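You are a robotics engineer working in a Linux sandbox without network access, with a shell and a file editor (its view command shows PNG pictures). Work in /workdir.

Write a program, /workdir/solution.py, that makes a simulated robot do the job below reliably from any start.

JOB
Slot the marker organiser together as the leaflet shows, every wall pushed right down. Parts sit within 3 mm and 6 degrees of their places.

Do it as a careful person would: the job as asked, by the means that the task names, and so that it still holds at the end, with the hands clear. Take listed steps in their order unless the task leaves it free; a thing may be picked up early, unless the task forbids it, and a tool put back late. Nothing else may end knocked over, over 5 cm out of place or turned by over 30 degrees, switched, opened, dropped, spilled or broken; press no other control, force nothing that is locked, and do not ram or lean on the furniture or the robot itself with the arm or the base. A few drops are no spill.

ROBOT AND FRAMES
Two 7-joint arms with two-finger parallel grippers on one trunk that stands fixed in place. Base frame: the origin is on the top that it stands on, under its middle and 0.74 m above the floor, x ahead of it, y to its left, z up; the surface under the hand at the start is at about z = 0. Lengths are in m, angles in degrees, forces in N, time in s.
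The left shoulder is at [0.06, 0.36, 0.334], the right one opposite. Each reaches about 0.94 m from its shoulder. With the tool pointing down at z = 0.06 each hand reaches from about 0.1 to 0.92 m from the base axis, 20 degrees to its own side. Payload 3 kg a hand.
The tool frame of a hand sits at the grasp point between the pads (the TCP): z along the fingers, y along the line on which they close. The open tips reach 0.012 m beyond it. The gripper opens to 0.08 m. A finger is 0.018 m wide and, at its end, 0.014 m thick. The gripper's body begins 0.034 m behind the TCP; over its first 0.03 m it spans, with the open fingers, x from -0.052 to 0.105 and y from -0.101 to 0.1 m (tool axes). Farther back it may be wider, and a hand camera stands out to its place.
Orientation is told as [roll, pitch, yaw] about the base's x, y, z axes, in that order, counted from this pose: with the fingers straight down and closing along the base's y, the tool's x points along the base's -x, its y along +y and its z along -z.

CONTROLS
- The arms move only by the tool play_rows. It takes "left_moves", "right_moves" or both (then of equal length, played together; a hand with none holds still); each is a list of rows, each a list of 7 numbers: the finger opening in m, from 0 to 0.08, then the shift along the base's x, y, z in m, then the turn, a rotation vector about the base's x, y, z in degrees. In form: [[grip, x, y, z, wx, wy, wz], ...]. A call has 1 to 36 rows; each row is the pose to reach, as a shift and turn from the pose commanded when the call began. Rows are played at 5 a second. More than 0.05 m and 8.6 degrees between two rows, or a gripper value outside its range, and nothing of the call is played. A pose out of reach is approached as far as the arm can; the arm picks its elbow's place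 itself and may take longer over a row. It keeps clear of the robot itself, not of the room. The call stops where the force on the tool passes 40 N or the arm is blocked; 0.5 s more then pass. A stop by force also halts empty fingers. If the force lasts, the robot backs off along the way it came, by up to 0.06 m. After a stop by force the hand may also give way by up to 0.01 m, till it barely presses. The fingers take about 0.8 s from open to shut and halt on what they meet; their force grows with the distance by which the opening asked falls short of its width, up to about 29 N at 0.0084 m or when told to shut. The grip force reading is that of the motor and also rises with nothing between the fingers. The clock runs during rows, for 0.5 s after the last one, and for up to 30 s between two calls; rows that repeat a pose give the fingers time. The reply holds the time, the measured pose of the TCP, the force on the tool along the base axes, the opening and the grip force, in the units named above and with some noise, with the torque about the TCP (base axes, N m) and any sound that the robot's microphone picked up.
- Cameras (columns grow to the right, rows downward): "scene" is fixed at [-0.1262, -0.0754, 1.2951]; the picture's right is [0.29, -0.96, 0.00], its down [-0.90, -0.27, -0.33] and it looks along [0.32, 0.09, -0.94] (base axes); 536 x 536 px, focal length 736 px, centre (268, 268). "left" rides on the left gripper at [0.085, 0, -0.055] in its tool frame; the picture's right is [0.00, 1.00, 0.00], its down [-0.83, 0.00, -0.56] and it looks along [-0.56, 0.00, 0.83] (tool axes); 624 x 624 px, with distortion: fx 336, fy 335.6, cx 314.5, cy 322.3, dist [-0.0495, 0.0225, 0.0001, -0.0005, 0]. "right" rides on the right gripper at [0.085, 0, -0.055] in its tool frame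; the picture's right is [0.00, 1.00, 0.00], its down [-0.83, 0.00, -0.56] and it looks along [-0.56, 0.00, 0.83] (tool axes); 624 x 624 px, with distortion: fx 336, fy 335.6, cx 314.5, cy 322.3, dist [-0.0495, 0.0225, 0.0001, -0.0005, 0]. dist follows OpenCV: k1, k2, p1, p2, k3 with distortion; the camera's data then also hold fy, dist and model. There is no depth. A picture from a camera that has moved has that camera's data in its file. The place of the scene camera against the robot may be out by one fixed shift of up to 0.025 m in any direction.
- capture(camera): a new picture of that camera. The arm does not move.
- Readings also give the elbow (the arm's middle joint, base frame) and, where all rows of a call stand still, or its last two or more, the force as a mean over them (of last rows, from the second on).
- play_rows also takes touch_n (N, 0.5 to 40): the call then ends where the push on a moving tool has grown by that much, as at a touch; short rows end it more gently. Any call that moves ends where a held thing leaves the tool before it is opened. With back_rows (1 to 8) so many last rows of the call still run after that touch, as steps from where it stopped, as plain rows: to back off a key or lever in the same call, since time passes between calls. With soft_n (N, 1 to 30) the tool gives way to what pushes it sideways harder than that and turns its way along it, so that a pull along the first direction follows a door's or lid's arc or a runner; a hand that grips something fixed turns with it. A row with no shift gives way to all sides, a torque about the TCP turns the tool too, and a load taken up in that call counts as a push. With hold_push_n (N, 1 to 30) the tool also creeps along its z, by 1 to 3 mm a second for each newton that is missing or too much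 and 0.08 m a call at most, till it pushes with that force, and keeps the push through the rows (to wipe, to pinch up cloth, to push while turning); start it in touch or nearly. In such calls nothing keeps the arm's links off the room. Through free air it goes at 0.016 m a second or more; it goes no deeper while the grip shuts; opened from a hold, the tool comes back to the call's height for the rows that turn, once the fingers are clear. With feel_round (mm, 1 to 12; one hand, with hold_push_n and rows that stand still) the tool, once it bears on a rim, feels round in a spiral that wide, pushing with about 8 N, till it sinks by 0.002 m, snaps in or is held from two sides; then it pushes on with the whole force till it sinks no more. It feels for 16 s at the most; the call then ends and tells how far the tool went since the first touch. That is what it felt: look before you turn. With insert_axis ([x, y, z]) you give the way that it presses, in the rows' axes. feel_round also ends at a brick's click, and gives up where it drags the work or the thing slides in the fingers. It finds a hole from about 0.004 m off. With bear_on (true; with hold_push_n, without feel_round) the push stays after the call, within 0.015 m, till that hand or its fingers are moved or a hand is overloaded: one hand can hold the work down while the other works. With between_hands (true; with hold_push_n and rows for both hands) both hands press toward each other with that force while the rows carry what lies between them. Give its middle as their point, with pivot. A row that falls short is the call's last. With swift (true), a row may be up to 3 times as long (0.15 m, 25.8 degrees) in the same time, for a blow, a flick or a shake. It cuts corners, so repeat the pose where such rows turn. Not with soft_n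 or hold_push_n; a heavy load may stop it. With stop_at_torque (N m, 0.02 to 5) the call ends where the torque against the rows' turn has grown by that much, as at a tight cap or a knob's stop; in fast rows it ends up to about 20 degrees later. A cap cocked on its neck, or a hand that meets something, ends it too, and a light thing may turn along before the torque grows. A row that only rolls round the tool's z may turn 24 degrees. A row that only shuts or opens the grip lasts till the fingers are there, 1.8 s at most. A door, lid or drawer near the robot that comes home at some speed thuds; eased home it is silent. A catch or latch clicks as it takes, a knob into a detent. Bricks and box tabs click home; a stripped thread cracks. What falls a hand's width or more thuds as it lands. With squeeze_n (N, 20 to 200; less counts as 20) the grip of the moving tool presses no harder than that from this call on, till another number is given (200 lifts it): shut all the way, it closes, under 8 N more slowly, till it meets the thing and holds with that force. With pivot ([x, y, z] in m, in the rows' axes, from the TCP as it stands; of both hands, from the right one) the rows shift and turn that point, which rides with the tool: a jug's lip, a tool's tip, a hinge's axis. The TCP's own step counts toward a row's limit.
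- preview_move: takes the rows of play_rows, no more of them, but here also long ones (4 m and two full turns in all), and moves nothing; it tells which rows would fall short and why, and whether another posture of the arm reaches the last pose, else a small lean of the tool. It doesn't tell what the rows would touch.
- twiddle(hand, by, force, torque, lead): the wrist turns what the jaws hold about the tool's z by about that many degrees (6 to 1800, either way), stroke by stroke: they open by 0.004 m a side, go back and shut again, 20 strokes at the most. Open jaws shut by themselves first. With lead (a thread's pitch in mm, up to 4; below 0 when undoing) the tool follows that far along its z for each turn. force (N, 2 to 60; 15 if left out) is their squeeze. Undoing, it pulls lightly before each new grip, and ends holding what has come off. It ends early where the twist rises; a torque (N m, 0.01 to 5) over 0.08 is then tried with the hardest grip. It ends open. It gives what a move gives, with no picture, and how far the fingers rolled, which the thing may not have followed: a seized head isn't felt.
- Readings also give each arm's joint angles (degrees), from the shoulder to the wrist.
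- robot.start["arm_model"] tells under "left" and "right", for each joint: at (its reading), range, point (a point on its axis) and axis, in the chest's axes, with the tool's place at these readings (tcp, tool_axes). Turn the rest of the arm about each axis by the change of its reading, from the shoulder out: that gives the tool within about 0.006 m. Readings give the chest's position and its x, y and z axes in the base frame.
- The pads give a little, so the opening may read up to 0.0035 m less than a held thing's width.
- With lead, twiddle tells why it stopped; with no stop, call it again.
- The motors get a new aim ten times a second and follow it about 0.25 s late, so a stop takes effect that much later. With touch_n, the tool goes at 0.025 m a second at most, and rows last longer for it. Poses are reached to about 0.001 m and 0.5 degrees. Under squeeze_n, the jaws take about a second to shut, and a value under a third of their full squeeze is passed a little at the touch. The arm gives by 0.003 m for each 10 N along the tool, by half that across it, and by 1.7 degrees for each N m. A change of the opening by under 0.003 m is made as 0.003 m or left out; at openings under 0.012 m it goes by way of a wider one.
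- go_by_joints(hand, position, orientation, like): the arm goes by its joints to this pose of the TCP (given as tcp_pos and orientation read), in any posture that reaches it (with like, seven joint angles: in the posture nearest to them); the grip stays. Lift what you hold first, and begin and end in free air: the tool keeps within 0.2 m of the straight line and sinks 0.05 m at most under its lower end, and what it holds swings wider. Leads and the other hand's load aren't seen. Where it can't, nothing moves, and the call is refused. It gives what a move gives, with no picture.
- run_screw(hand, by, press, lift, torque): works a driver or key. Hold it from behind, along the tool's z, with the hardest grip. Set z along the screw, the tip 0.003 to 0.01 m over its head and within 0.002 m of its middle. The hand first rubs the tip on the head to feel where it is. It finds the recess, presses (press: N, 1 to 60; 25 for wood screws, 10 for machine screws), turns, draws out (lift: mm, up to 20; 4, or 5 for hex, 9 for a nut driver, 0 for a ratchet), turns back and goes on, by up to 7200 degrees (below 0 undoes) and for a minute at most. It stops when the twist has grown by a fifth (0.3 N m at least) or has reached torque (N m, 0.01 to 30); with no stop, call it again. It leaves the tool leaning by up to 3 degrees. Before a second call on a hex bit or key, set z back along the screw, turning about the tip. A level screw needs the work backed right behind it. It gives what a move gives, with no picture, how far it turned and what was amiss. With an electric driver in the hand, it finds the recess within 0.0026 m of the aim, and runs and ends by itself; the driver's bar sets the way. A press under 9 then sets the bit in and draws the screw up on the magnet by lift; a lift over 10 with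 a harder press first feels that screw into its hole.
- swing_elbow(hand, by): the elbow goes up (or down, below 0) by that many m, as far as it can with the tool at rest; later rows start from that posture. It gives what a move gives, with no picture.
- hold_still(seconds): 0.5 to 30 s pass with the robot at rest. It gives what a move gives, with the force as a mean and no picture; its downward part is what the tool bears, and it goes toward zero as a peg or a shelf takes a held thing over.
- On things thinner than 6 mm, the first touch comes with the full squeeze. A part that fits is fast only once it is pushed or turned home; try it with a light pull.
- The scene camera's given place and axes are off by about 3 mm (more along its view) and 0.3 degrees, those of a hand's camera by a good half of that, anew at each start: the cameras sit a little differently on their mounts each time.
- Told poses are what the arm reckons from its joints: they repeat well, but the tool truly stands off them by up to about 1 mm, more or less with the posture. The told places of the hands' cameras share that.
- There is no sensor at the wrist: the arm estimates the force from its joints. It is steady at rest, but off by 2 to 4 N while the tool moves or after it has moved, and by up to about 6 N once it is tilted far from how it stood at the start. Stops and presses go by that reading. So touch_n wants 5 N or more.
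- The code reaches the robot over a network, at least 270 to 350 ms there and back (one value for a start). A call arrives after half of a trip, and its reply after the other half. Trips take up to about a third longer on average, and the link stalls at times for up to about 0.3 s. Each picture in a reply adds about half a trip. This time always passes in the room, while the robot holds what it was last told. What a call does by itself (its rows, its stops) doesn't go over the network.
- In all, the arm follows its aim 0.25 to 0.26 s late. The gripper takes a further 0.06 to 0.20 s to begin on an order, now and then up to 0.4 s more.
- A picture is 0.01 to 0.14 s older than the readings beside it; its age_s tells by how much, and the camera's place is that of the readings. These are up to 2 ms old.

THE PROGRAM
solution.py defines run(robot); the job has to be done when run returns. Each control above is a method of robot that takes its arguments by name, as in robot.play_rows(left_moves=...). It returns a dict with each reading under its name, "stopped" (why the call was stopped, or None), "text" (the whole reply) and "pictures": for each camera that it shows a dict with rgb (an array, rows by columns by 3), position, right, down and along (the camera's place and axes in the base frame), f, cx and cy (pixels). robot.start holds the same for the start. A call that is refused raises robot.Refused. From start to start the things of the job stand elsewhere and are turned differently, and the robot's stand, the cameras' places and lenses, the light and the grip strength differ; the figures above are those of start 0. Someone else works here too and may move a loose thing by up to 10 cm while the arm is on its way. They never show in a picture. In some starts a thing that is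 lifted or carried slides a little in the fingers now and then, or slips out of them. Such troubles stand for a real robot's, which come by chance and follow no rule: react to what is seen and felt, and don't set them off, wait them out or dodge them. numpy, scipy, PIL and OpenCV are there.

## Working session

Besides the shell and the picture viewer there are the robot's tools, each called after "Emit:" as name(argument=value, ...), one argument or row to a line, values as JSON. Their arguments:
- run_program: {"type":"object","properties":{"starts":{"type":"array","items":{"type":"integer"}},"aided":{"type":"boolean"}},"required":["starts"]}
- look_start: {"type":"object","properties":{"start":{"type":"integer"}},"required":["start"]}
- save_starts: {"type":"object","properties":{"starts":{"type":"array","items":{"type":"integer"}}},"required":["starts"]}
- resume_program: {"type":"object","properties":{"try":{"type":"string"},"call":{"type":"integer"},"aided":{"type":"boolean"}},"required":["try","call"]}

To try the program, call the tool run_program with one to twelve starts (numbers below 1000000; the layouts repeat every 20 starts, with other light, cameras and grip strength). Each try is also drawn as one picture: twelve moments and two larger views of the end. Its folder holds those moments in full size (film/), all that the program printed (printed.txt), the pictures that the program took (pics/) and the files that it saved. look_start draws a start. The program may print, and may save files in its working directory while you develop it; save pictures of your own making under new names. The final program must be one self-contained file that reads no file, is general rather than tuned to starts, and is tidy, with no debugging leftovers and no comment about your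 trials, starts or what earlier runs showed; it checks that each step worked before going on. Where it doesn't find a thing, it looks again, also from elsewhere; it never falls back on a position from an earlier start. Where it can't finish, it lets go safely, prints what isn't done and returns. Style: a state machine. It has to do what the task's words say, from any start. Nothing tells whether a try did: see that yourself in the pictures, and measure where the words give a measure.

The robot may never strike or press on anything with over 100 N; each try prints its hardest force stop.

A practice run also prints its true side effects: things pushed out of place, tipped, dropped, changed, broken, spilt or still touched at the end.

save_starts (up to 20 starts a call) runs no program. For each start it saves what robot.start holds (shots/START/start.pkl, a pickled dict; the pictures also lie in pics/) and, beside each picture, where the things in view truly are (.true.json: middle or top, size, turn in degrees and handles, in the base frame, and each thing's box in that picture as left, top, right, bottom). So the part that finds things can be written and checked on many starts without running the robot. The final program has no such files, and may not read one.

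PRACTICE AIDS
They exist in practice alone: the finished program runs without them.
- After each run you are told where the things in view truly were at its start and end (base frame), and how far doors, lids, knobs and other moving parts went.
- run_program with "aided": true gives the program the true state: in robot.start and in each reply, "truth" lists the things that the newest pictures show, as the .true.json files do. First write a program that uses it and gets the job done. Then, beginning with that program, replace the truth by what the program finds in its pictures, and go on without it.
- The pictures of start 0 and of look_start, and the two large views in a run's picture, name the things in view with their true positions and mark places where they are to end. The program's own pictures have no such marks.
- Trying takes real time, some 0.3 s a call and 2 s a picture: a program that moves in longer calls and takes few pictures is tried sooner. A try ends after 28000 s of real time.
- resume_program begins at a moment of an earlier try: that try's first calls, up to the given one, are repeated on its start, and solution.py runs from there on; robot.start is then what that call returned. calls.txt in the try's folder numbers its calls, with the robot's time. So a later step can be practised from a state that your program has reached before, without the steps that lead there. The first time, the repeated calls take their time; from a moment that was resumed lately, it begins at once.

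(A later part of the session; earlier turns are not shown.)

```bash
cd /workdir && ls src && wc -l src/* && cat mk.sh devrun.py
```

```text
a_geo.py
b_kit.py
c_vis.py
d_arm.py
e_world.py
f_find.py
g_crew.py
h_plan.py
i_job.py
  136 src/a_geo.py
   49 src/b_kit.py
  217 src/c_vis.py
  211 src/d_arm.py
  115 src/e_world.py
  268 src/f_find.py
  150 src/g_crew.py
   89 src/h_plan.py
  253 src/i_job.py
 1488 total
#!/bin/sh
# mk.sh [checkpoint]
cd /workdir; cat src/*.py devrun.py > solution.py
[ -n "$1" ] && echo "RESUME='/workdir/$1'" >> solution.py
python3 -m pyflakes solution.py 2>/dev/null | head; python3 -c "import ast;ast.parse(open('solution.py').read())"


# ---- development only
import pickle,io,os,sys,time,traceback
RESUME=None
def s6(v): return str(np.r_[v[:3]/MM,v[3:]/DEG].round(1).tolist()).replace(' ','')
def log(*a):
    with open('log.txt','a') as o: print(*a,file=o)
class Counter:
    def __init__(s,robot,n=0): s.robot,s.n,s.start,s.truth=robot,n,robot.start,None
    def __getattr__(s,name):
        f=getattr(s.robot,name)
        if not callable(f) or name=='Refused': return f
        def call(**k):
            s.n+=1; r=f(**k)
            if r.get('truth'): s.truth=r['truth']
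            side=[x[:-6] for x in k if x.endswith('_moves')]
            if name=='capture':
                pic=dict(r['pictures'][k['camera']]); pic['png']=cv2.imencode('.png',pic.pop('rgb'))[1]
                pickle.dump({'pic':pic,'truth':r.get('truth'),'side':k['camera'],'reply':{a:b for a,b in s.last.items() if a not in('pictures','arm_model')}},open(f'p{s.n:03d}.pkl','wb')); log(s.n,'cap',k['camera'])
            elif name=='preview_move': log(s.n,'preview',side,r['text'][:260])
            else:
                s.last=r; h=side[0] if side else k.get('hand','left')
                log(s.n,h[0],name if not side else len(k[h+'_moves']),f"t={r.get('clock')}",r[h+'_tcp_pos'],r[h+'_orientation'],'F',r[h+'_force'],'w',r[h+'_gripper_width'],np.round(r[h+'_joint angles']).astype(int).tolist(),r.get('stopped') or '',r.get('sound',''))
            return r
        return call
def checkpoint(robot,name,obj):
    G=globals()
    class P(pickle.Pickler):
        def persistent_id(s,o):
            if o is robot: return 'robot'
            if isinstance(o,type) and G.get(o.__name__) is o and o.__name__!='Rotation': return o.__name__
        def reducer_override(s,o):
            if isinstance(o,Prism) and o.field is not None: return Prism,((o.outline/MM).tolist(),o.low[1]/MM,o.high[1]/MM)
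            return NotImplemented
    with open(f'ck_{robot.n:03d}_{name}.ck','wb') as f: P(f).dump(obj)
def restore(robot,path):
    G=globals()
    class U(pickle.Unpickler):
        def persistent_load(s,i): return robot if i=='robot' else G[i]
    return U(open(path,'rb')).load()
_measure=measure
def measure(bench,views,held=None):
    try: _measure(bench,views,held)
    finally:
        log('   measure',s6(between(np.eye(4),bench.base.pose)),' '.join(w.name[:1]+s6(between(w.seat,w.local)) for w in bench.built[1:]),'sup',round(support(bench.built+[bench.label],views,bench.things)[0],2),*(('held',s6(between(bench.base.pose@held.seat,held.pose)),round(support([held],views,bench.things)[0],2)) if held else ()))
def run(robot):
    if RESUME:
        n,name=os.path.basename(RESUME)[3:-3].split('_',1); robot=Counter(robot,int(n)); job=restore(robot,RESUME); job.crew.readings=robot.start; state=getattr(job,name)
    else: robot=Counter(robot); job=Job(robot); state=job.survey
    robot.last=robot.start; trail=''
    while state:
        name=state.__name__; checkpoint(robot,name,job); t0=time.process_time()
        p=job.plan
        log('==',name,robot.n,*((p.hand.side,p.wall.name,s6(between(np.eye(4),p.grasp.pose@DOWN))) if name=='pick' else ()))
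        if name=='pick': trail+=f' {p.hand.side[0].upper()}{p.wall.name[0]}'+('*' if p.wall.host else '')
        elif name not in('choose','bring','insert','survey'): trail+=' '+name
        try: state=state()
        except (Trouble,robot.Refused) as t:
            trail+=f' [{robot.n} {name}: {str(t)[:70]}]'; log('!!',t); state=job.recover
        except Exception: print(traceback.format_exc()[-900:]); break
        log('   cpu',round(time.process_time()-t0,1))
    print(trail)
```

```bash
cd /workdir && cat src/a_geo.py src/b_kit.py src/c_vis.py
```

```text
import collections
import functools
import itertools

import cv2
import numpy as np
from scipy.spatial.transform import Rotation

MM = 0.001
DEG = np.pi / 180
X, Y, Z = np.eye(3)
RNG = np.random.default_rng(0)


def frame(position=(0, 0, 0), roll=0.0, pitch=0.0, yaw=0.0):
    """A 4 x 4 pose from a position and turns about x, y and z in degrees."""
    pose = np.eye(4)
    pose[:3, :3] = Rotation.from_euler("xyz", [roll, pitch, yaw], degrees=True).as_matrix()
    pose[:3, 3] = position
    return pose


def nudge(step):
    """A 4 x 4 pose from a shift and a rotation vector in radians."""
    pose = np.eye(4)
    pose[:3, :3] = Rotation.from_rotvec(step[3:]).as_matrix()
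    pose[:3, 3] = step[:3]
    return pose


def between(first, second):
    """The shift and rotation vector from one pose to another, in the first one's axes."""
    pose = inv(first) @ second
    return np.r_[pose[:3, 3], Rotation.from_matrix(pose[:3, :3]).as_rotvec()]


def inv(pose):
    out = np.eye(4)
    out[:3, :3] = pose[:3, :3].T
    out[:3, 3] = -pose[:3, :3].T @ pose[:3, 3]
    return out


def carry(pose, points):
    return np.asarray(points) @ pose[:3, :3].T + pose[:3, 3]


def unit(vectors):
    return vectors / (np.linalg.norm(vectors, axis=-1, keepdims=True) + 1e-12)


def spread(shift_mm, turn_deg):
    """Standard deviations of a pose: three shifts and three turns."""
    return np.r_[np.ones(3) * shift_mm * MM, np.ones(3) * turn_deg * DEG]


class Prism:
    """A solid whose outline (anticlockwise, in mm) lies in its x-z plane and is drawn out along y."""

    CELL = 0.25 * MM
    RIM = 12 * MM

    def __init__(self, outline, y_from, y_to):
        self.outline = np.array(outline, float) * MM
        (x0, z0), (x1, z1) = self.outline.min(0), self.outline.max(0)
        self.low, self.high = np.array([x0, y_from * MM, z0]), np.array([x1, y_to * MM, z1])
        self.field = None
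        if len(outline) > 4:
            size = np.ceil(((self.high - self.low)[[2, 0]] + 2 * self.RIM) / self.CELL).astype(int)
            solid = np.zeros(size, np.uint8)
            corners = (self.outline - [x0, z0] + self.RIM) / self.CELL
            cv2.fillPoly(solid, [np.round(corners * 16).astype(np.int32)], 1, shift=4)
            self.field = self.CELL * (cv2.distanceTransform(1 - solid, cv2.DIST_L2, 5)
                                      - cv2.distanceTransform(solid, cv2.DIST_L2, 5) + 1.0 * solid)
        self.edges = self.edge_points()

    @classmethod
    def box(cls, xs, ys, zs):
        return cls([(xs[0], zs[0]), (xs[1], zs[0]), (xs[1], zs[1]), (xs[0], zs[1])], *ys)

    def distance(self, points):
        """Roughly how far points are from the solid; below zero inside it."""
        gaps = np.maximum(self.low - points, points - self.high)
        far = np.linalg.norm(np.maximum(gaps, 0), axis=-1) + np.minimum(gaps.max(-1), 0)
        if self.field is None:
            return far
        cell = np.round((points - self.low + self.RIM) / self.CELL).astype(int)
        flat = self.field[np.clip(cell[..., 2], 0, self.field.shape[0] - 1),
                          np.clip(cell[..., 0], 0, self.field.shape[1] - 1)]
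        return np.maximum(far, np.where(flat > 0, np.hypot(flat, np.maximum(gaps[..., 1], 0)), flat))

    def blocks(self, points, eye, margin):
        """Which of the points the solid, grown by a margin, hides from the eye."""
        rays = eye - points
        rays = np.where(np.abs(rays) < 1e-9, 1e-9, rays)
        a, b = (self.low - margin - points) / rays, (self.high + margin - points) / rays
        enter, leave = np.maximum(np.minimum(a, b).max(1), 0), np.minimum(np.maximum(a, b).min(1), 1)
        hit = enter < leave
        if self.field is not None and hit.any():
            share = enter[hit, None] + (leave - enter)[hit, None] * np.linspace(0.03, 0.97, 12)
            probes = points[hit, None] + share[..., None] * rays[hit, None]
            hit[hit] = (self.distance(probes) < margin).any(1)
        return hit

    def skin(self, pitch):
        """Points all over the bounding box's faces."""
        axes = [np.linspace(a, b, max(2, int(np.ceil((b - a) / pitch)) + 1)) for a, b in zip(self.low, self.high)]
        points = np.stack(np.meshgrid(*axes), -1).reshape(-1, 3)
        return points[((points == self.low) | (points == self.high)).any(1)]

    def inside(self, pitch, margin=0.0):
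        """Points on the mid-plane, at least a margin within the outline."""
        xs, zs = (np.arange(self.low[i] + pitch / 2, self.high[i], pitch) for i in (0, 2))
        points = np.stack(np.meshgrid(xs, [(self.low[1] + self.high[1]) / 2], zs), -1).reshape(-1, 3)
        return points[self.distance(points) < -margin]

    def edge_points(self, pitch=3 * MM):
        """Rows of point, tangent and the two faces' normals, spread along every convex edge."""
        rows = []

        def add(start, end, first, second):
            length = np.linalg.norm(end - start)
            count = max(1, int(length / pitch))
            if length > 3.5 * MM:
                for share in (np.arange(count) + 1) / (count + 1):
                    rows.append([start + share * (end - start), (end - start) / length, first, second])

        corners = np.insert(self.outline, 1, 0, axis=1)
        sides = unit(np.roll(corners, -1, 0) - corners)
        normals = np.cross(Y, sides)
        for i, corner in enumerate(corners):
            for y, face in ((self.low[1], -Y), (self.high[1], Y)):
                add(corner + y * Y, corners[(i + 1) % len(corners)] + y * Y, normals[i], face)
            if normals[i - 1] @ sides[i] < 0:
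                add(corner + self.low[1] * Y, corner + self.high[1] * Y, normals[i - 1], normals[i])
        return np.array(rows)


# ---------------------------------------------------------------- the kit, in mm

GROOVES = {"blue": 60, "red": 20, "orange": -20, "yellow": -60}
HEIGHTS = {"blue": 91, "red": 77, "orange": 63, "yellow": 49}
SLOTS = (0, 36, -36, 72, -72)
BASE_HEIGHT, GROOVE_DEPTH, MAT, RAIL_HEIGHT = 20, 8, 9, 14


def slot(middle, edge, end):
    """The corners of a slot with a chamfered mouth, cut from one edge of an outline."""
    way = np.sign(end - edge)
    side = [(4.4, edge), (2.4, edge + 2 * way), (2.4, end)]
    return [(middle - way * x, z) for x, z in side] + [(middle + way * x, z) for x, z in side[::-1]]


def long_wall(height):
    top = [corner for x in sorted(SLOTS, reverse=True) for corner in slot(x, height, 29)]
    return Prism([(-84, 0.2), (84, 0.2), (85, 1), (85, height - 1.5), (83.5, height), *top,
                  (-83.5, height), (-85, height - 1.5), (-85, 1)], -2, 2)


def cross_wall():
    """Its tall end is at +x."""
    foot = [corner for x in sorted(GROOVES.values()) for corner in slot(x, 0.2, 21)]
    return Prism([(-73.5, 0.2), *foot, (73.5, 0.2), (75, 1.5), (75, 87), (71, 87),
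                  (-73, 37.8), (-75, 35.7), (-75, 1.5)], -2, 2)


def base_plate():
    """Its label is at -x, and its grooves run along y."""
    return Prism.box((-82, 82), (-96.2, 96.2), (0, BASE_HEIGHT - 0.4))


def label_sheet():
    return Prism.box((-79.6, -66.4), (-35.1, 35.1), (BASE_HEIGHT, BASE_HEIGHT + 0.3))


def finger_solids():
    """Boxes round the finger on the +y side of a shut hand, in its tool frame."""
    return [Prism.box((-9, 9), (0, 14), (-8, 12)), Prism.box((-10, 10), (3, 21), (-16, -8)),
            Prism.box((-11, 11), (7, 27), (-25, -16)), Prism.box((-12, 12), (8, 32), (-34, -25))]


def body_solids():
    """Boxes round a hand's body, connector, camera and wrist, in its tool frame."""
    return [Prism.box((-30, 30), (-101, 101), (-110, -34)), Prism.box((-53, -30), (-40, 40), (-80, -35)),
            Prism.box((30, 106), (-20, 20), (-90, -42)), Prism.box((-55, 55), (-55, 55), (-290, -105))]


# ---------------------------------------------------------------- seeing

PAINTS = {
    "blue": [(40, 58, 165), (60, 82, 185)],
    "red": [(130, 34, 33), (150, 60, 60)],
    "orange": [(145, 72, 25), (160, 90, 42)],
    "yellow": [(135, 120, 33), (150, 135, 52)],
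    "birch": [(100, 84, 55), (100, 87, 62)],
    "walnut": [(94, 69, 46), (100, 77, 55), (100, 83, 66)],
    "mat": [(43, 52, 49)],
    "white": [(100, 101, 100), (92, 100, 108)],
}
DAYLIGHT = np.array([1.07, 1, 0.9])


def likeness(rgb):
    """For each paint, from 0 to 1: how well colours pass for it, compared with the other paints."""
    hue = unit(rgb + 1)
    misses = {name: 2 - 2 * (hue @ unit(np.array(shades, np.float32)).T).max(-1) for name, shades in PAINTS.items()}
    least = np.min(list(misses.values()), 0)
    return {name: np.exp((least - miss) / (2 * 0.05 ** 2)) for name, miss in misses.items()}


class Thing:
    """Something with a pose that pictures can correct. With a host, it rides on that."""

    def __init__(self, name, pose, shape=None, paint=None, host=None):
        self.name, self.local, self.shape, self.paint, self.host = name, pose, shape, paint, host
        self.doubt = None

    @property
    def pose(self):
        return self.local if self.host is None else self.host.pose @ self.local

    def put(self, pose, host=None):
        self.host, self.local = host, pose if host is None else inv(host.pose) @ pose


class View:
    """One picture of a hand camera."""

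    def __init__(self, picture, mount, tint):
        self.picture, self.mount = picture, mount
        self.told = np.eye(4)
        self.told[:3] = np.transpose([picture[key] for key in ("right", "down", "along", "position")])
        u, _, vt = np.linalg.svd(self.told[:3, :3])
        self.told[:3, :3] = u @ vt
        self.slack = Thing("slack", np.eye(4))
        self.rgb = cv2.GaussianBlur(np.float32(picture["rgb"] * tint), (0, 0), 0.6)
        self.screens = []

    @property
    def eye(self):
        return self.told @ self.slack.pose @ self.mount.pose

    def shares(self):
        """Each paint's share of each pixel."""
        likes = {paint: like ** 4 for paint, like in likeness(self.rgb).items()}
        total = sum(likes.values())
        return {paint: (like / total).astype(np.float16) for paint, like in likes.items()}

    def project(self, points):
        """Pixel positions of points; those that are not in the picture are flagged."""
        local = carry(inv(self.eye), points)
        depth = np.maximum(local[..., 2], 1e-3)
        x, y = local[..., 0] / depth, local[..., 1] / depth
        r2 = np.minimum(x * x + y * y, 4)
        k1, k2, p1, p2, k3 = self.picture.get("dist", np.zeros(5))
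        radial = 1 + r2 * (k1 + r2 * (k2 + r2 * k3))
        u = self.picture["cx"] + self.picture["f"] * (x * radial + 2 * p1 * x * y + p2 * (r2 + 2 * x * x))
        v = self.picture["cy"] + self.picture.get("fy", self.picture["f"]) * (
            y * radial + p1 * (r2 + 2 * y * y) + 2 * p2 * x * y)
        rows, columns = self.rgb.shape[:2]
        return np.stack([u, v], -1), (depth > 0.01) & (u > 3) & (u < columns - 4) & (v > 3) & (v < rows - 4)

    def hidden(self, points, things):
        """Which points are hidden by the hands or by the given things."""
        eye = self.eye[:3, 3]
        lifted = points + 1.0 * MM * unit(eye - points)
        hidden = np.zeros(len(points), bool)
        solids = [(pose, shape, 1.5 * MM) for pose, shape in self.screens]
        for pose, shape, margin in solids + [(thing.pose, thing.shape, -0.1 * MM) for thing in things]:
            back = inv(pose)
            if shape.distance(carry(back, eye)) > 3 * MM:
                hidden |= shape.blocks(carry(back, lifted), carry(back, eye), margin)
        return hidden


def lookup(image, pixels):
    flat = pixels.reshape(len(pixels), -1, 2).astype(np.float32)
    values = cv2.remap(image, flat, None, cv2.INTER_LINEAR, borderMode=cv2.BORDER_REPLICATE)
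    return values.reshape(pixels.shape[:-1] + image.shape[2:])


class Outline:
    """The visible edge points of a thing in a view, each with the picture's edges near it."""

    def __init__(self, thing, view, scene, reach):
        self.thing, self.view, self.reach = thing, view, reach
        edges, turn = thing.shape.edges, thing.pose[:3, :3]
        points, eye = carry(thing.pose, edges[:, 0]), view.eye
        facing = np.einsum("nkj,nj->nk", edges[:, 2:] @ turn.T, unit(eye[:3, 3] - points))
        keep = view.project(points)[1] & (facing.max(1) > 0) & (facing.min(1) <= 0)
        keep[keep] = ~view.hidden(points[keep], scene)
        self.count = int(keep.sum())
        if not self.count:
            return
        edges, points = edges[keep], points[keep]
        self.points = points
        self.pixels = view.project(points)[0]
        slopes = np.stack([view.project(points + 1e-5 * axis)[0] - self.pixels for axis in (X, Y, Z)], -1) / 1e-5
        along = np.einsum("nij,nj->ni", slopes, edges[:, 1] @ turn.T)
        tangent = unit(along)
        self.normal = tangent[:, ::-1] * [1, -1]
        gain = np.einsum("ni,nij->nj", self.normal, slopes)
        outward = np.sign((gain * ((edges[:, 2] + edges[:, 3]) @ turn.T)).sum(1) + 1e-12)[:, None]
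        self.normal, self.gain = self.normal * outward, gain * outward
        self.trust = np.clip(np.linalg.norm(along, axis=1) * 3 * MM / 3.0, 0, 1)
        self.find_edges(tangent, reach)

    def find_edges(self, tangent, reach):
        steps = np.arange(-reach - 3, reach + 3.1, 0.5)
        line = self.pixels[:, None] + steps[:, None] * self.normal[:, None]
        profile = np.mean([lookup(self.view.rgb, line + k * tangent[:, None]) for k in (-1.5, 0, 1.5)], 0)
        slope = (profile[:, 6:-2] - profile[:, 2:-6]) / 2
        inner, outer = profile[:, :-8], profile[:, 8:]
        own = unit(np.array(PAINTS[self.thing.paint][0]))
        shade = slope @ own
        strength = np.sqrt(np.maximum((slope ** 2).sum(-1) - 0.85 * shade ** 2, 0))
        before, here, after = strength[:, :-2], strength[:, 1:-1], strength[:, 2:]
        inside, outside = likeness(inner)[self.thing.paint], likeness(outer)[self.thing.paint]
        weight = (here > before) * (here >= after) * here ** 2 / (here ** 2 + 1.5 ** 2)
        weight *= (inside * (1 - 0.7 * outside))[:, 1:-1]
        place = steps[5:-5] + 0.25 * (before - after) / np.minimum(before - 2 * here + after, -1e-6)
        best = np.argsort(-weight, 1)[:, :3 + reach // 6]
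        self.offsets = np.take_along_axis(place, best, 1)
        self.weights = np.take_along_axis(weight, best, 1)

    def table(self, shifts, blur):
        """Like match, for many sets of shifts at once, without the distances."""
        grid = np.arange(-self.reach - 6, self.reach + 6.1, 0.5)
        fits = (self.weights[:, None] * np.exp(-0.5 * ((self.offsets[:, None] - grid[:, None]) / blur) ** 2)).max(-1)
        return fits[np.arange(self.count), np.clip(np.round((shifts - grid[0]) * 2), 0, len(grid) - 1).astype(int)]

    def match(self, shifts, blur):
        """For shifts along the normals: how well each point meets an edge, and how far off that is."""
        misses = self.offsets - shifts[..., None]
        fits = self.weights * np.exp(-0.5 * (misses / blur) ** 2)
        best = fits.argmax(-1)[..., None]
        return np.take_along_axis(fits, best, -1)[..., 0], np.take_along_axis(misses, best, -1)[..., 0]

    def slopes(self, variable):
        """How the points shift along their normals with a step of a pose, or None if they do not."""
        if variable in (self.thing, self.thing.host):
            pose, sign = variable.pose, 1
        elif variable in (self.view.mount, self.view.slack):
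            pose, sign = self.view.eye, -1
        else:
            return None
        gain = sign * self.gain @ pose[:3, :3]
        return np.c_[gain, np.cross(carry(inv(pose), self.points), gain)]


def outlines(things, views, scene, reach):
    found = [Outline(thing, view, scene, reach) for thing in things for view in views]
    return [outline for outline in found if outline.count]


def search(variable, lines, sigma, pivot=(0, 0, 0)):
    """Shift a pose to where the outlines meet most edges, by sampling steps of shrinking size."""
    basis = np.eye(6)
    basis[3:, :3] = np.cross(pivot, np.eye(3))
    basis *= sigma[:, None]
    slopes = [basis @ line.slopes(variable).T for line in lines]
    best = np.zeros((1, 6))
    for size, count, blur in ((1, 2500, 2.5), (0.25, 1200, 1.5), (0.08, 600, 1.0)):
        steps = best[np.arange(count) % len(best)] + RNG.normal(size=(count, 6)) * size
        steps[:len(best)] = best
        score = -0.5 * (steps ** 2).sum(1)
        for line, slope in zip(lines, slopes):
            score += line.table(steps @ slope, blur) @ line.trust
        best = steps[np.argsort(-score)[:12]]
    variable.local = variable.local @ nudge(best[0] @ basis)


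def refine(things, views, scene, priors, reaches=(4, 3)):
    """Least squares on the matched edges. Priors map each free pose to its mean and standard deviations."""
    free = list(priors)
    stiffness = np.concatenate([priors[variable][1] ** -2.0 for variable in free])
    for reach in reaches:
        lines = outlines(things, views, scene, reach)
        slopes = [np.hstack([np.zeros((line.count, 6)) if line.slopes(v) is None else line.slopes(v) for v in free])
                  for line in lines]
        drift = np.concatenate([between(priors[variable][0], variable.local) for variable in free])
        step = np.zeros(len(drift))
        for blur in reach * np.array([0.6, 0.45, 0.3, 0.25, 0.25]):
            normal, pull = np.diag(stiffness), -stiffness * (drift + step)
            for line, slope in zip(lines, slopes):
                weight, miss = line.match(slope @ step, blur)
                weighted = slope.T * weight * line.trust
                normal, pull = normal + weighted @ slope, pull + weighted @ miss
            step += np.linalg.solve(normal, pull)
        for i, variable in enumerate(free):
            variable.local = variable.local @ nudge(step[6 * i:6 * i + 6])
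    doubt = np.sqrt(np.diag(np.linalg.inv(normal)))
    for i, variable in enumerate(free):
        variable.doubt = doubt[6 * i:6 * i + 6]


def support(things, views, scene):
    """The share of the visible edge points that lie on edges of the pictures, and their number."""
    lines = outlines(things, views, scene, 3)
    total = sum(line.trust.sum() for line in lines)
    return sum(line.match(np.zeros(line.count), 1.2)[0] @ line.trust for line in lines) / (total + 1e-6), total
```

```bash
cd /workdir && cat src/d_arm.py src/e_world.py
```

```text
# ---------------------------------------------------------------- moving

DOWN = np.diag([-1.0, 1, -1, 1])
CAMERA = np.array([0.085, 0, -0.055])
WRIST = np.array([0, 0, -0.207])
GIVE = 0.3 * MM  # how far the arm gives along the tool, for each newton


class Trouble(Exception):
    """A step did not work out."""


def wrapped(angle):
    return (angle + 180) % 360 - 180


def tool_pose(position, yaw, lean=(0, 0)):
    """A tool pose from its yaw and from its lean, a rotation vector about x and y in degrees."""
    return nudge(np.r_[position, np.array(lean) * DEG, 0]) @ frame(yaw=yaw) @ DOWN


def shortest_turn(start, end):
    axis = np.cross(start, end)
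    return unit(axis) * np.arctan2(np.linalg.norm(axis), start @ end)


def coordinates(pose):
    """Position, lean and yaw of a tool pose."""
    lean = shortest_turn(-Z, pose[:3, 2])
    upright = nudge(np.r_[0, 0, 0, -lean]) @ pose @ DOWN
    return np.r_[pose[:3, 3], lean[:2] / DEG, np.arctan2(upright[1, 0], upright[0, 0]) / DEG]


def shifted(pose, shift):
    return frame(shift) @ pose


def raised(pose, level):
    return shifted(pose, Z * max(0, level - pose[2, 3]))


def backed(pose, distance):
    return pose @ frame(-Z * distance)


def viewpoint(target, azimuth, elevation, distance, aside=18, spin=0):
    """The tool pose whose camera sees a target from a given side, clear of the fingers."""
    outward = frame(pitch=-elevation, yaw=azimuth)[:3, 0]
    pose = tool_pose((0, 0, 0), azimuth + 180 + spin)
    gaze = pose[:3, :3] @ [-np.sin(aside * DEG), 0, np.cos(aside * DEG)]
    pose = nudge(np.r_[0, 0, 0, shortest_turn(gaze, -outward)]) @ pose
    return shifted(pose, target + distance * outward - pose[:3, :3] @ CAMERA)


FINGER, BODY = finger_solids(), body_solids()
FINGER_SKIN = np.vstack([solid.skin(3.5 * MM) for solid in FINGER])
BODY_SKIN = np.vstack([solid.skin(pitch * MM) for solid, pitch in zip(BODY, (7, 9, 9, 20))])


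def finger_poses(opening):
    return [frame((0, opening / 2, 0)), frame((0, -opening / 2, 0), yaw=180)]


def hand_solids(pose, opening):
    return [(pose, solid) for solid in BODY] + [(pose @ side, solid) for side in finger_poses(opening)
                                                for solid in FINGER]


@functools.lru_cache
def hand_points(opening):
    return np.vstack([BODY_SKIN] + [carry(side, FINGER_SKIN) for side in finger_poses(opening)])


class Hand:
    """One arm with its gripper and camera."""

    def __init__(self, rig, side):
        self.rig, self.side, self.other = rig, side, None
        model = rig.robot.start["arm_model"][side]
        self.shoulder = np.add(model["point"][0], rig.robot.start["chest position"])
        self.outward = np.sign(self.shoulder[1])
        self.rest = tool_pose((0.45, 0.42 * self.outward, 0.58), -100 * self.outward)
        self.roll_middle = np.mean(model["range"][-1])
        self.roll_sense = np.sign(np.dot(model["axis"][-1], -np.array(model["tool_axes"][2])))
        self.mount, self.tint = Thing("mount", np.eye(4)), DAYLIGHT
        self.grip = min(self.opening, 0.08)

    def reading(self, name):
        return self.rig.readings[f"{self.side}_{name}"]

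    @property
    def pose(self):
        return frame(self.reading("tcp_pos"), *self.reading("orientation")) @ DOWN

    @property
    def opening(self):
        return self.reading("gripper_width")

    def bearing(self, point):
        return np.arctan2(*(point[:2] - self.shoulder[:2])[::-1]) / DEG

    def strain(self, pose):
        """How awkward a pose is for the arm. Below 1 it is within easy reach."""
        wrist = carry(pose, WRIST)
        stretch = abs(np.linalg.norm(wrist - self.shoulder) - 0.535) / 0.245
        roll = self.roll_sense * (coordinates(pose)[5] - self.bearing(wrist))
        return max(stretch, abs(wrapped(roll - self.roll_middle)) / 150)

    def route(self, poses):
        """Coordinates from here through the poses, with each yaw on the side that the wrist can roll to."""
        stops = [coordinates(self.pose)]
        for pose in poses:
            stop = coordinates(pose)
            swing = wrapped(self.bearing(carry(pose, WRIST)) - self.bearing(carry(self.pose, WRIST)))
            yaws = stops[-1][5] + wrapped(stop[5] - stops[-1][5]) + np.array([0, -360, 360])
            roll = self.reading("joint angles")[-1] + self.roll_sense * (yaws - stops[0][5] - swing)
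            if abs(yaws[0] - stops[-1][5]) > 30:
                yaws = yaws[np.argsort(np.maximum(np.abs(roll - self.roll_middle), 160), kind="stable")]
            stop[5] = yaws[0]
            stops.append(stop)
        return stops

    def path(self, poses, step=0.04, turn=8.0):
        """Tool poses about one step apart, from here through the poses, bowed out where they pass the shoulder."""
        stops, path = self.route(poses), []
        for start, end in zip(stops, stops[1:]):
            change = end - start
            angle = np.linalg.norm(change[3:5]) + abs(change[5])
            count = max(1, int(np.ceil(max(np.linalg.norm(change[:3]) / step, angle / turn))))
            nearest = min(0.32, *(np.linalg.norm(stop[:2] - self.shoulder[:2]) for stop in (start, end)))
            for stop in np.linspace(start, end, count + 1)[1:]:
                arm = stop[:2] - self.shoulder[:2]
                stop[:2] += unit(arm) * np.clip(nearest - np.linalg.norm(arm), 0, 0.06)
                path.append(tool_pose(stop[:3], stop[5], stop[3:5]))
        return path

    def rows(self, origin, path):
        turns = Rotation.from_matrix([pose[:3, :3] @ origin[:3, :3].T for pose in path]).as_rotvec(degrees=True)
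        return {f"{self.side}_moves": [[float(self.grip), *map(float, pose[:3, 3] - origin[:3, 3]), *map(float, turn)]
                                       for pose, turn in zip(path, turns)]}

    def play(self, path, **options):
        """Play a path that starts at the measured pose. Gives the reason if it was stopped."""
        origin = self.pose
        for i in range(0, len(path), 36):
            self.rig.readings = self.rig.robot.play_rows(**self.rows(origin, path[i:i + 36]), **options)
            origin = path[i:i + 36][-1]
            if self.rig.readings["stopped"] or not self.near(origin, 0.02, 8):
                break
        return self.rig.readings["stopped"]

    def near(self, pose, distance=5 * MM, angle=3):
        miss = between(self.pose, pose)
        return np.linalg.norm(miss[:3]) < distance and np.linalg.norm(miss[3:]) < angle * DEG

    def go(self, *poses, step=0.04, **options):
        """Move through the poses, and make sure that the hand arrived."""
        stopped = self.play(self.path(poses, step), **options)
        if stopped or not self.near(poses[-1]):
            raise Trouble(stopped or f"the {self.side} hand fell short")

        self.grip = opening
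        self.play([self.pose])

    def reaches(self, *poses):
        preview = self.rig.robot.preview_move(**self.rows(self.pose, self.path(poses, 0.2, 40)))
        return "every row is in reach" in preview["text"]

    def wiggle(self):
        """Shift a little to each side, keeping up the push."""
        pose = self.pose
        ways = [unit(pose[:3, axis] * [1, 1, 0]) * size * MM for axis, size in ((0, 1.6), (1, 1.0))]
        self.play([shifted(pose, way * side) for way in ways for side in (1, 1, -1, -1, -1, 0)])

    def lower(self, goal, stop, limit):
        """Go straight down to a height over a goal, wiggling where it sticks, until the push passes a limit in N.

        The push is told from how far the arm has given. Gives the height that was reached."""
        aim, wiggled = self.pose[2, 3], []
        while True:
            pose = self.pose
            height, sag = pose[2, 3] - goal[2, 3], pose[2, 3] - aim
            if height < stop + 1 * MM:
                break
            if sag > 7 * GIVE and height > 1.5 * MM and not any(
                    abs(height - before) < 1.5 * MM and sag < pushed + 7 * GIVE for before, pushed in wiggled):
                wiggled.append((height, sag))
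                self.wiggle()
            elif sag > limit * GIVE:
                break
            else:
                steer = 0.6 * (sag < 2 * MM and not wiggled)
                turn = np.clip(Rotation.from_matrix((goal @ inv(pose))[:3, :3]).as_rotvec() * 0.6, -2 * DEG, 2 * DEG)
                side = np.clip((goal[:2, 3] - pose[:2, 3]) * steer, -0.8 * MM, 0.8 * MM)
                drop = np.clip(height - max(stop, 0), 2 * MM, 4 * MM if sag < 1.5 * MM else 2 * MM)
                pose[:3, :3] = Rotation.from_rotvec(turn * (sag < 2 * MM)).as_matrix() @ pose[:3, :3]
                self.play([shifted(pose, [*side, -drop * share]) for share in (0.5, 1)])
                aim -= drop
            if self.rig.readings["stopped"]:
                raise Trouble(self.rig.readings["stopped"])
        if sag > 7 * GIVE:
            self.play([shifted(self.pose, Z * (sag - 1 * MM))])
        return height

    def look(self):
        view = View(self.rig.robot.capture(camera=self.side)["pictures"][self.side], self.mount, self.tint)
        view.screens = [solid for hand in self.rig.hands for solid in hand_solids(hand.pose, hand.opening)]
        return view


# ---------------------------------------------------------------- the bench and what stands on it

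class Wall(Thing):
    """A wall of the kit. Its seat is where it belongs, in the base's frame."""

    def __init__(self, name, shape, paint, seat=None):
        super().__init__(name, None, shape, paint)
        self.seat = seat
        self.is_cross = paint == "birch"
        self.points = np.vstack([shape.edges[:, 0], shape.inside(4 * MM)])

    def height(self, x):
        """The height of the top edge at a place along the wall, slots aside."""
        if not self.is_cross:
            return self.shape.high[2]
        return np.interp(x, [-73 * MM, 71 * MM], [37.8 * MM, 87 * MM])

    @property
    def entry(self):
        """How high over its seat the foot first meets the groove or a slot."""
        return (HEIGHTS["blue"] - GROOVE_DEPTH if self.is_cross else GROOVE_DEPTH) * MM

    def end_heights(self, base):
        """How far the two ends of the foot are over their places."""
        return carry(inv(base.pose @ self.seat) @ self.pose, [self.shape.low * X, self.shape.high * X])[:, 2]

    def lean(self, base):
        return between(base.pose @ self.seat, self.pose)[3] / DEG


class Bench:
    """What is known about the board, the base and the walls."""

    def __init__(self):
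        self.base = Thing("base", None, base_plate(), "walnut")
        self.label = Thing("label", np.eye(4), label_sheet(), "white", self.base)
        floor = (BASE_HEIGHT - GROOVE_DEPTH) * MM
        self.long_walls = [Wall(name, long_wall(HEIGHTS[name]), name, frame((x * MM, 0, floor), yaw=90))
                           for name, x in GROOVES.items()]
        shape = cross_wall()
        self.cross_walls = [Wall("cross wall", shape, "birch") for _ in SLOTS]
        self.board = self.leaflet = None
        self.rails = []

    @property
    def walls(self):
        return [wall for wall in self.long_walls + self.cross_walls if wall.local is not None]

    @property
    def built(self):
        return [self.base] + [wall for wall in self.walls if wall.host is self.base]

    @property
    def loose(self):
        return [wall for wall in self.walls if wall.host is None]

    @property
    def things(self):
        return ([] if self.base.local is None else [self.base]) + self.walls + self.rails

    def set_board(self, pose, depth, width):
        """The leaflet leans back behind the board; that whole strip is kept clear."""
        self.board = Thing("board", pose, Prism.box((-depth / 2, depth / 2), (-width / 2, width / 2), (-20, MAT)), "mat")
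        self.leaflet = Thing("leaflet", pose @ frame((depth / 2 * MM, 0, 0)),
                             Prism([(15, 0), (240, 0), (240, 270), (200, 272), (158, 270)], -450, 450))

    def add_racks(self):
        """Two rails run square under each row of walls."""
        self.rails = []
        for row, gauge in ((self.long_walls, 50), (self.cross_walls, 40)):
            poses = [wall.pose for wall in row if wall in self.loose]
            if poses:
                feet = carry(inv(poses[0]), [pose[:3, 3] for pose in poses]) / MM
                span = (feet[:, 1].min() - 15, feet[:, 1].max() + 15)
                self.rails += [Thing("rail", poses[0], Prism.box((x - 6, x + 6), span, (0, RAIL_HEIGHT)))
                               for x in np.median(feet[:, 0]) + np.array([-gauge, gauge])]

    def due(self):
        """The walls that can fill the leaflet's next place, with that place as their seat."""
        walls = [wall for wall in self.long_walls if wall.host is not self.base][:1]
        if not walls:
            walls = [wall for wall in self.cross_walls if wall.host is not self.base]
            taken = [round(wall.seat[1, 3] / MM) for wall in self.cross_walls if wall.host is self.base]
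            for wall in walls:
                wall.seat = next(frame((0, y * MM, BASE_HEIGHT * MM)) for y in SLOTS if y not in taken)
        return walls

    def adopt(self, wall):
        """Count a wall as in the base if it stands in its own groove or slots, however high."""
        for pose in [wall.pose] + [wall.pose @ frame(yaw=180)] * (not wall.is_cross):
            local = inv(self.base.pose) @ pose
            miss = np.abs(between(wall.seat, local))
            if (miss < np.r_[8 * MM, 4 * MM, wall.entry - 2 * MM, np.radians([14, 10, 4])]).all():
                wall.host, wall.local = self.base, local
        return wall.host is self.base

    def solids(self, *without):
        return [(thing.pose, thing.shape) for thing in self.things + [self.board, self.leaflet]
                if thing is not None and thing not in without]


def clearance(points, solids, enough=0.03, floor=0):
    """The least distance from points to the table top or any solid, up to a limit."""
    least = min(enough, points[:, 2].min() - floor)
    low, high = points.min(0), points.max(0)
    for pose, shape in solids:
        middle = carry(pose, (shape.low + shape.high) / 2)
        reach = np.abs(pose[:3, :3]) @ (shape.high - shape.low) / 2 + enough
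        if (middle + reach > low).all() and (middle - reach < high).all():
            close = points[(np.abs(points - middle) < reach).all(1)]
            if len(close):
                least = min(least, shape.distance(carry(inv(pose), close)).min())
    return least
```

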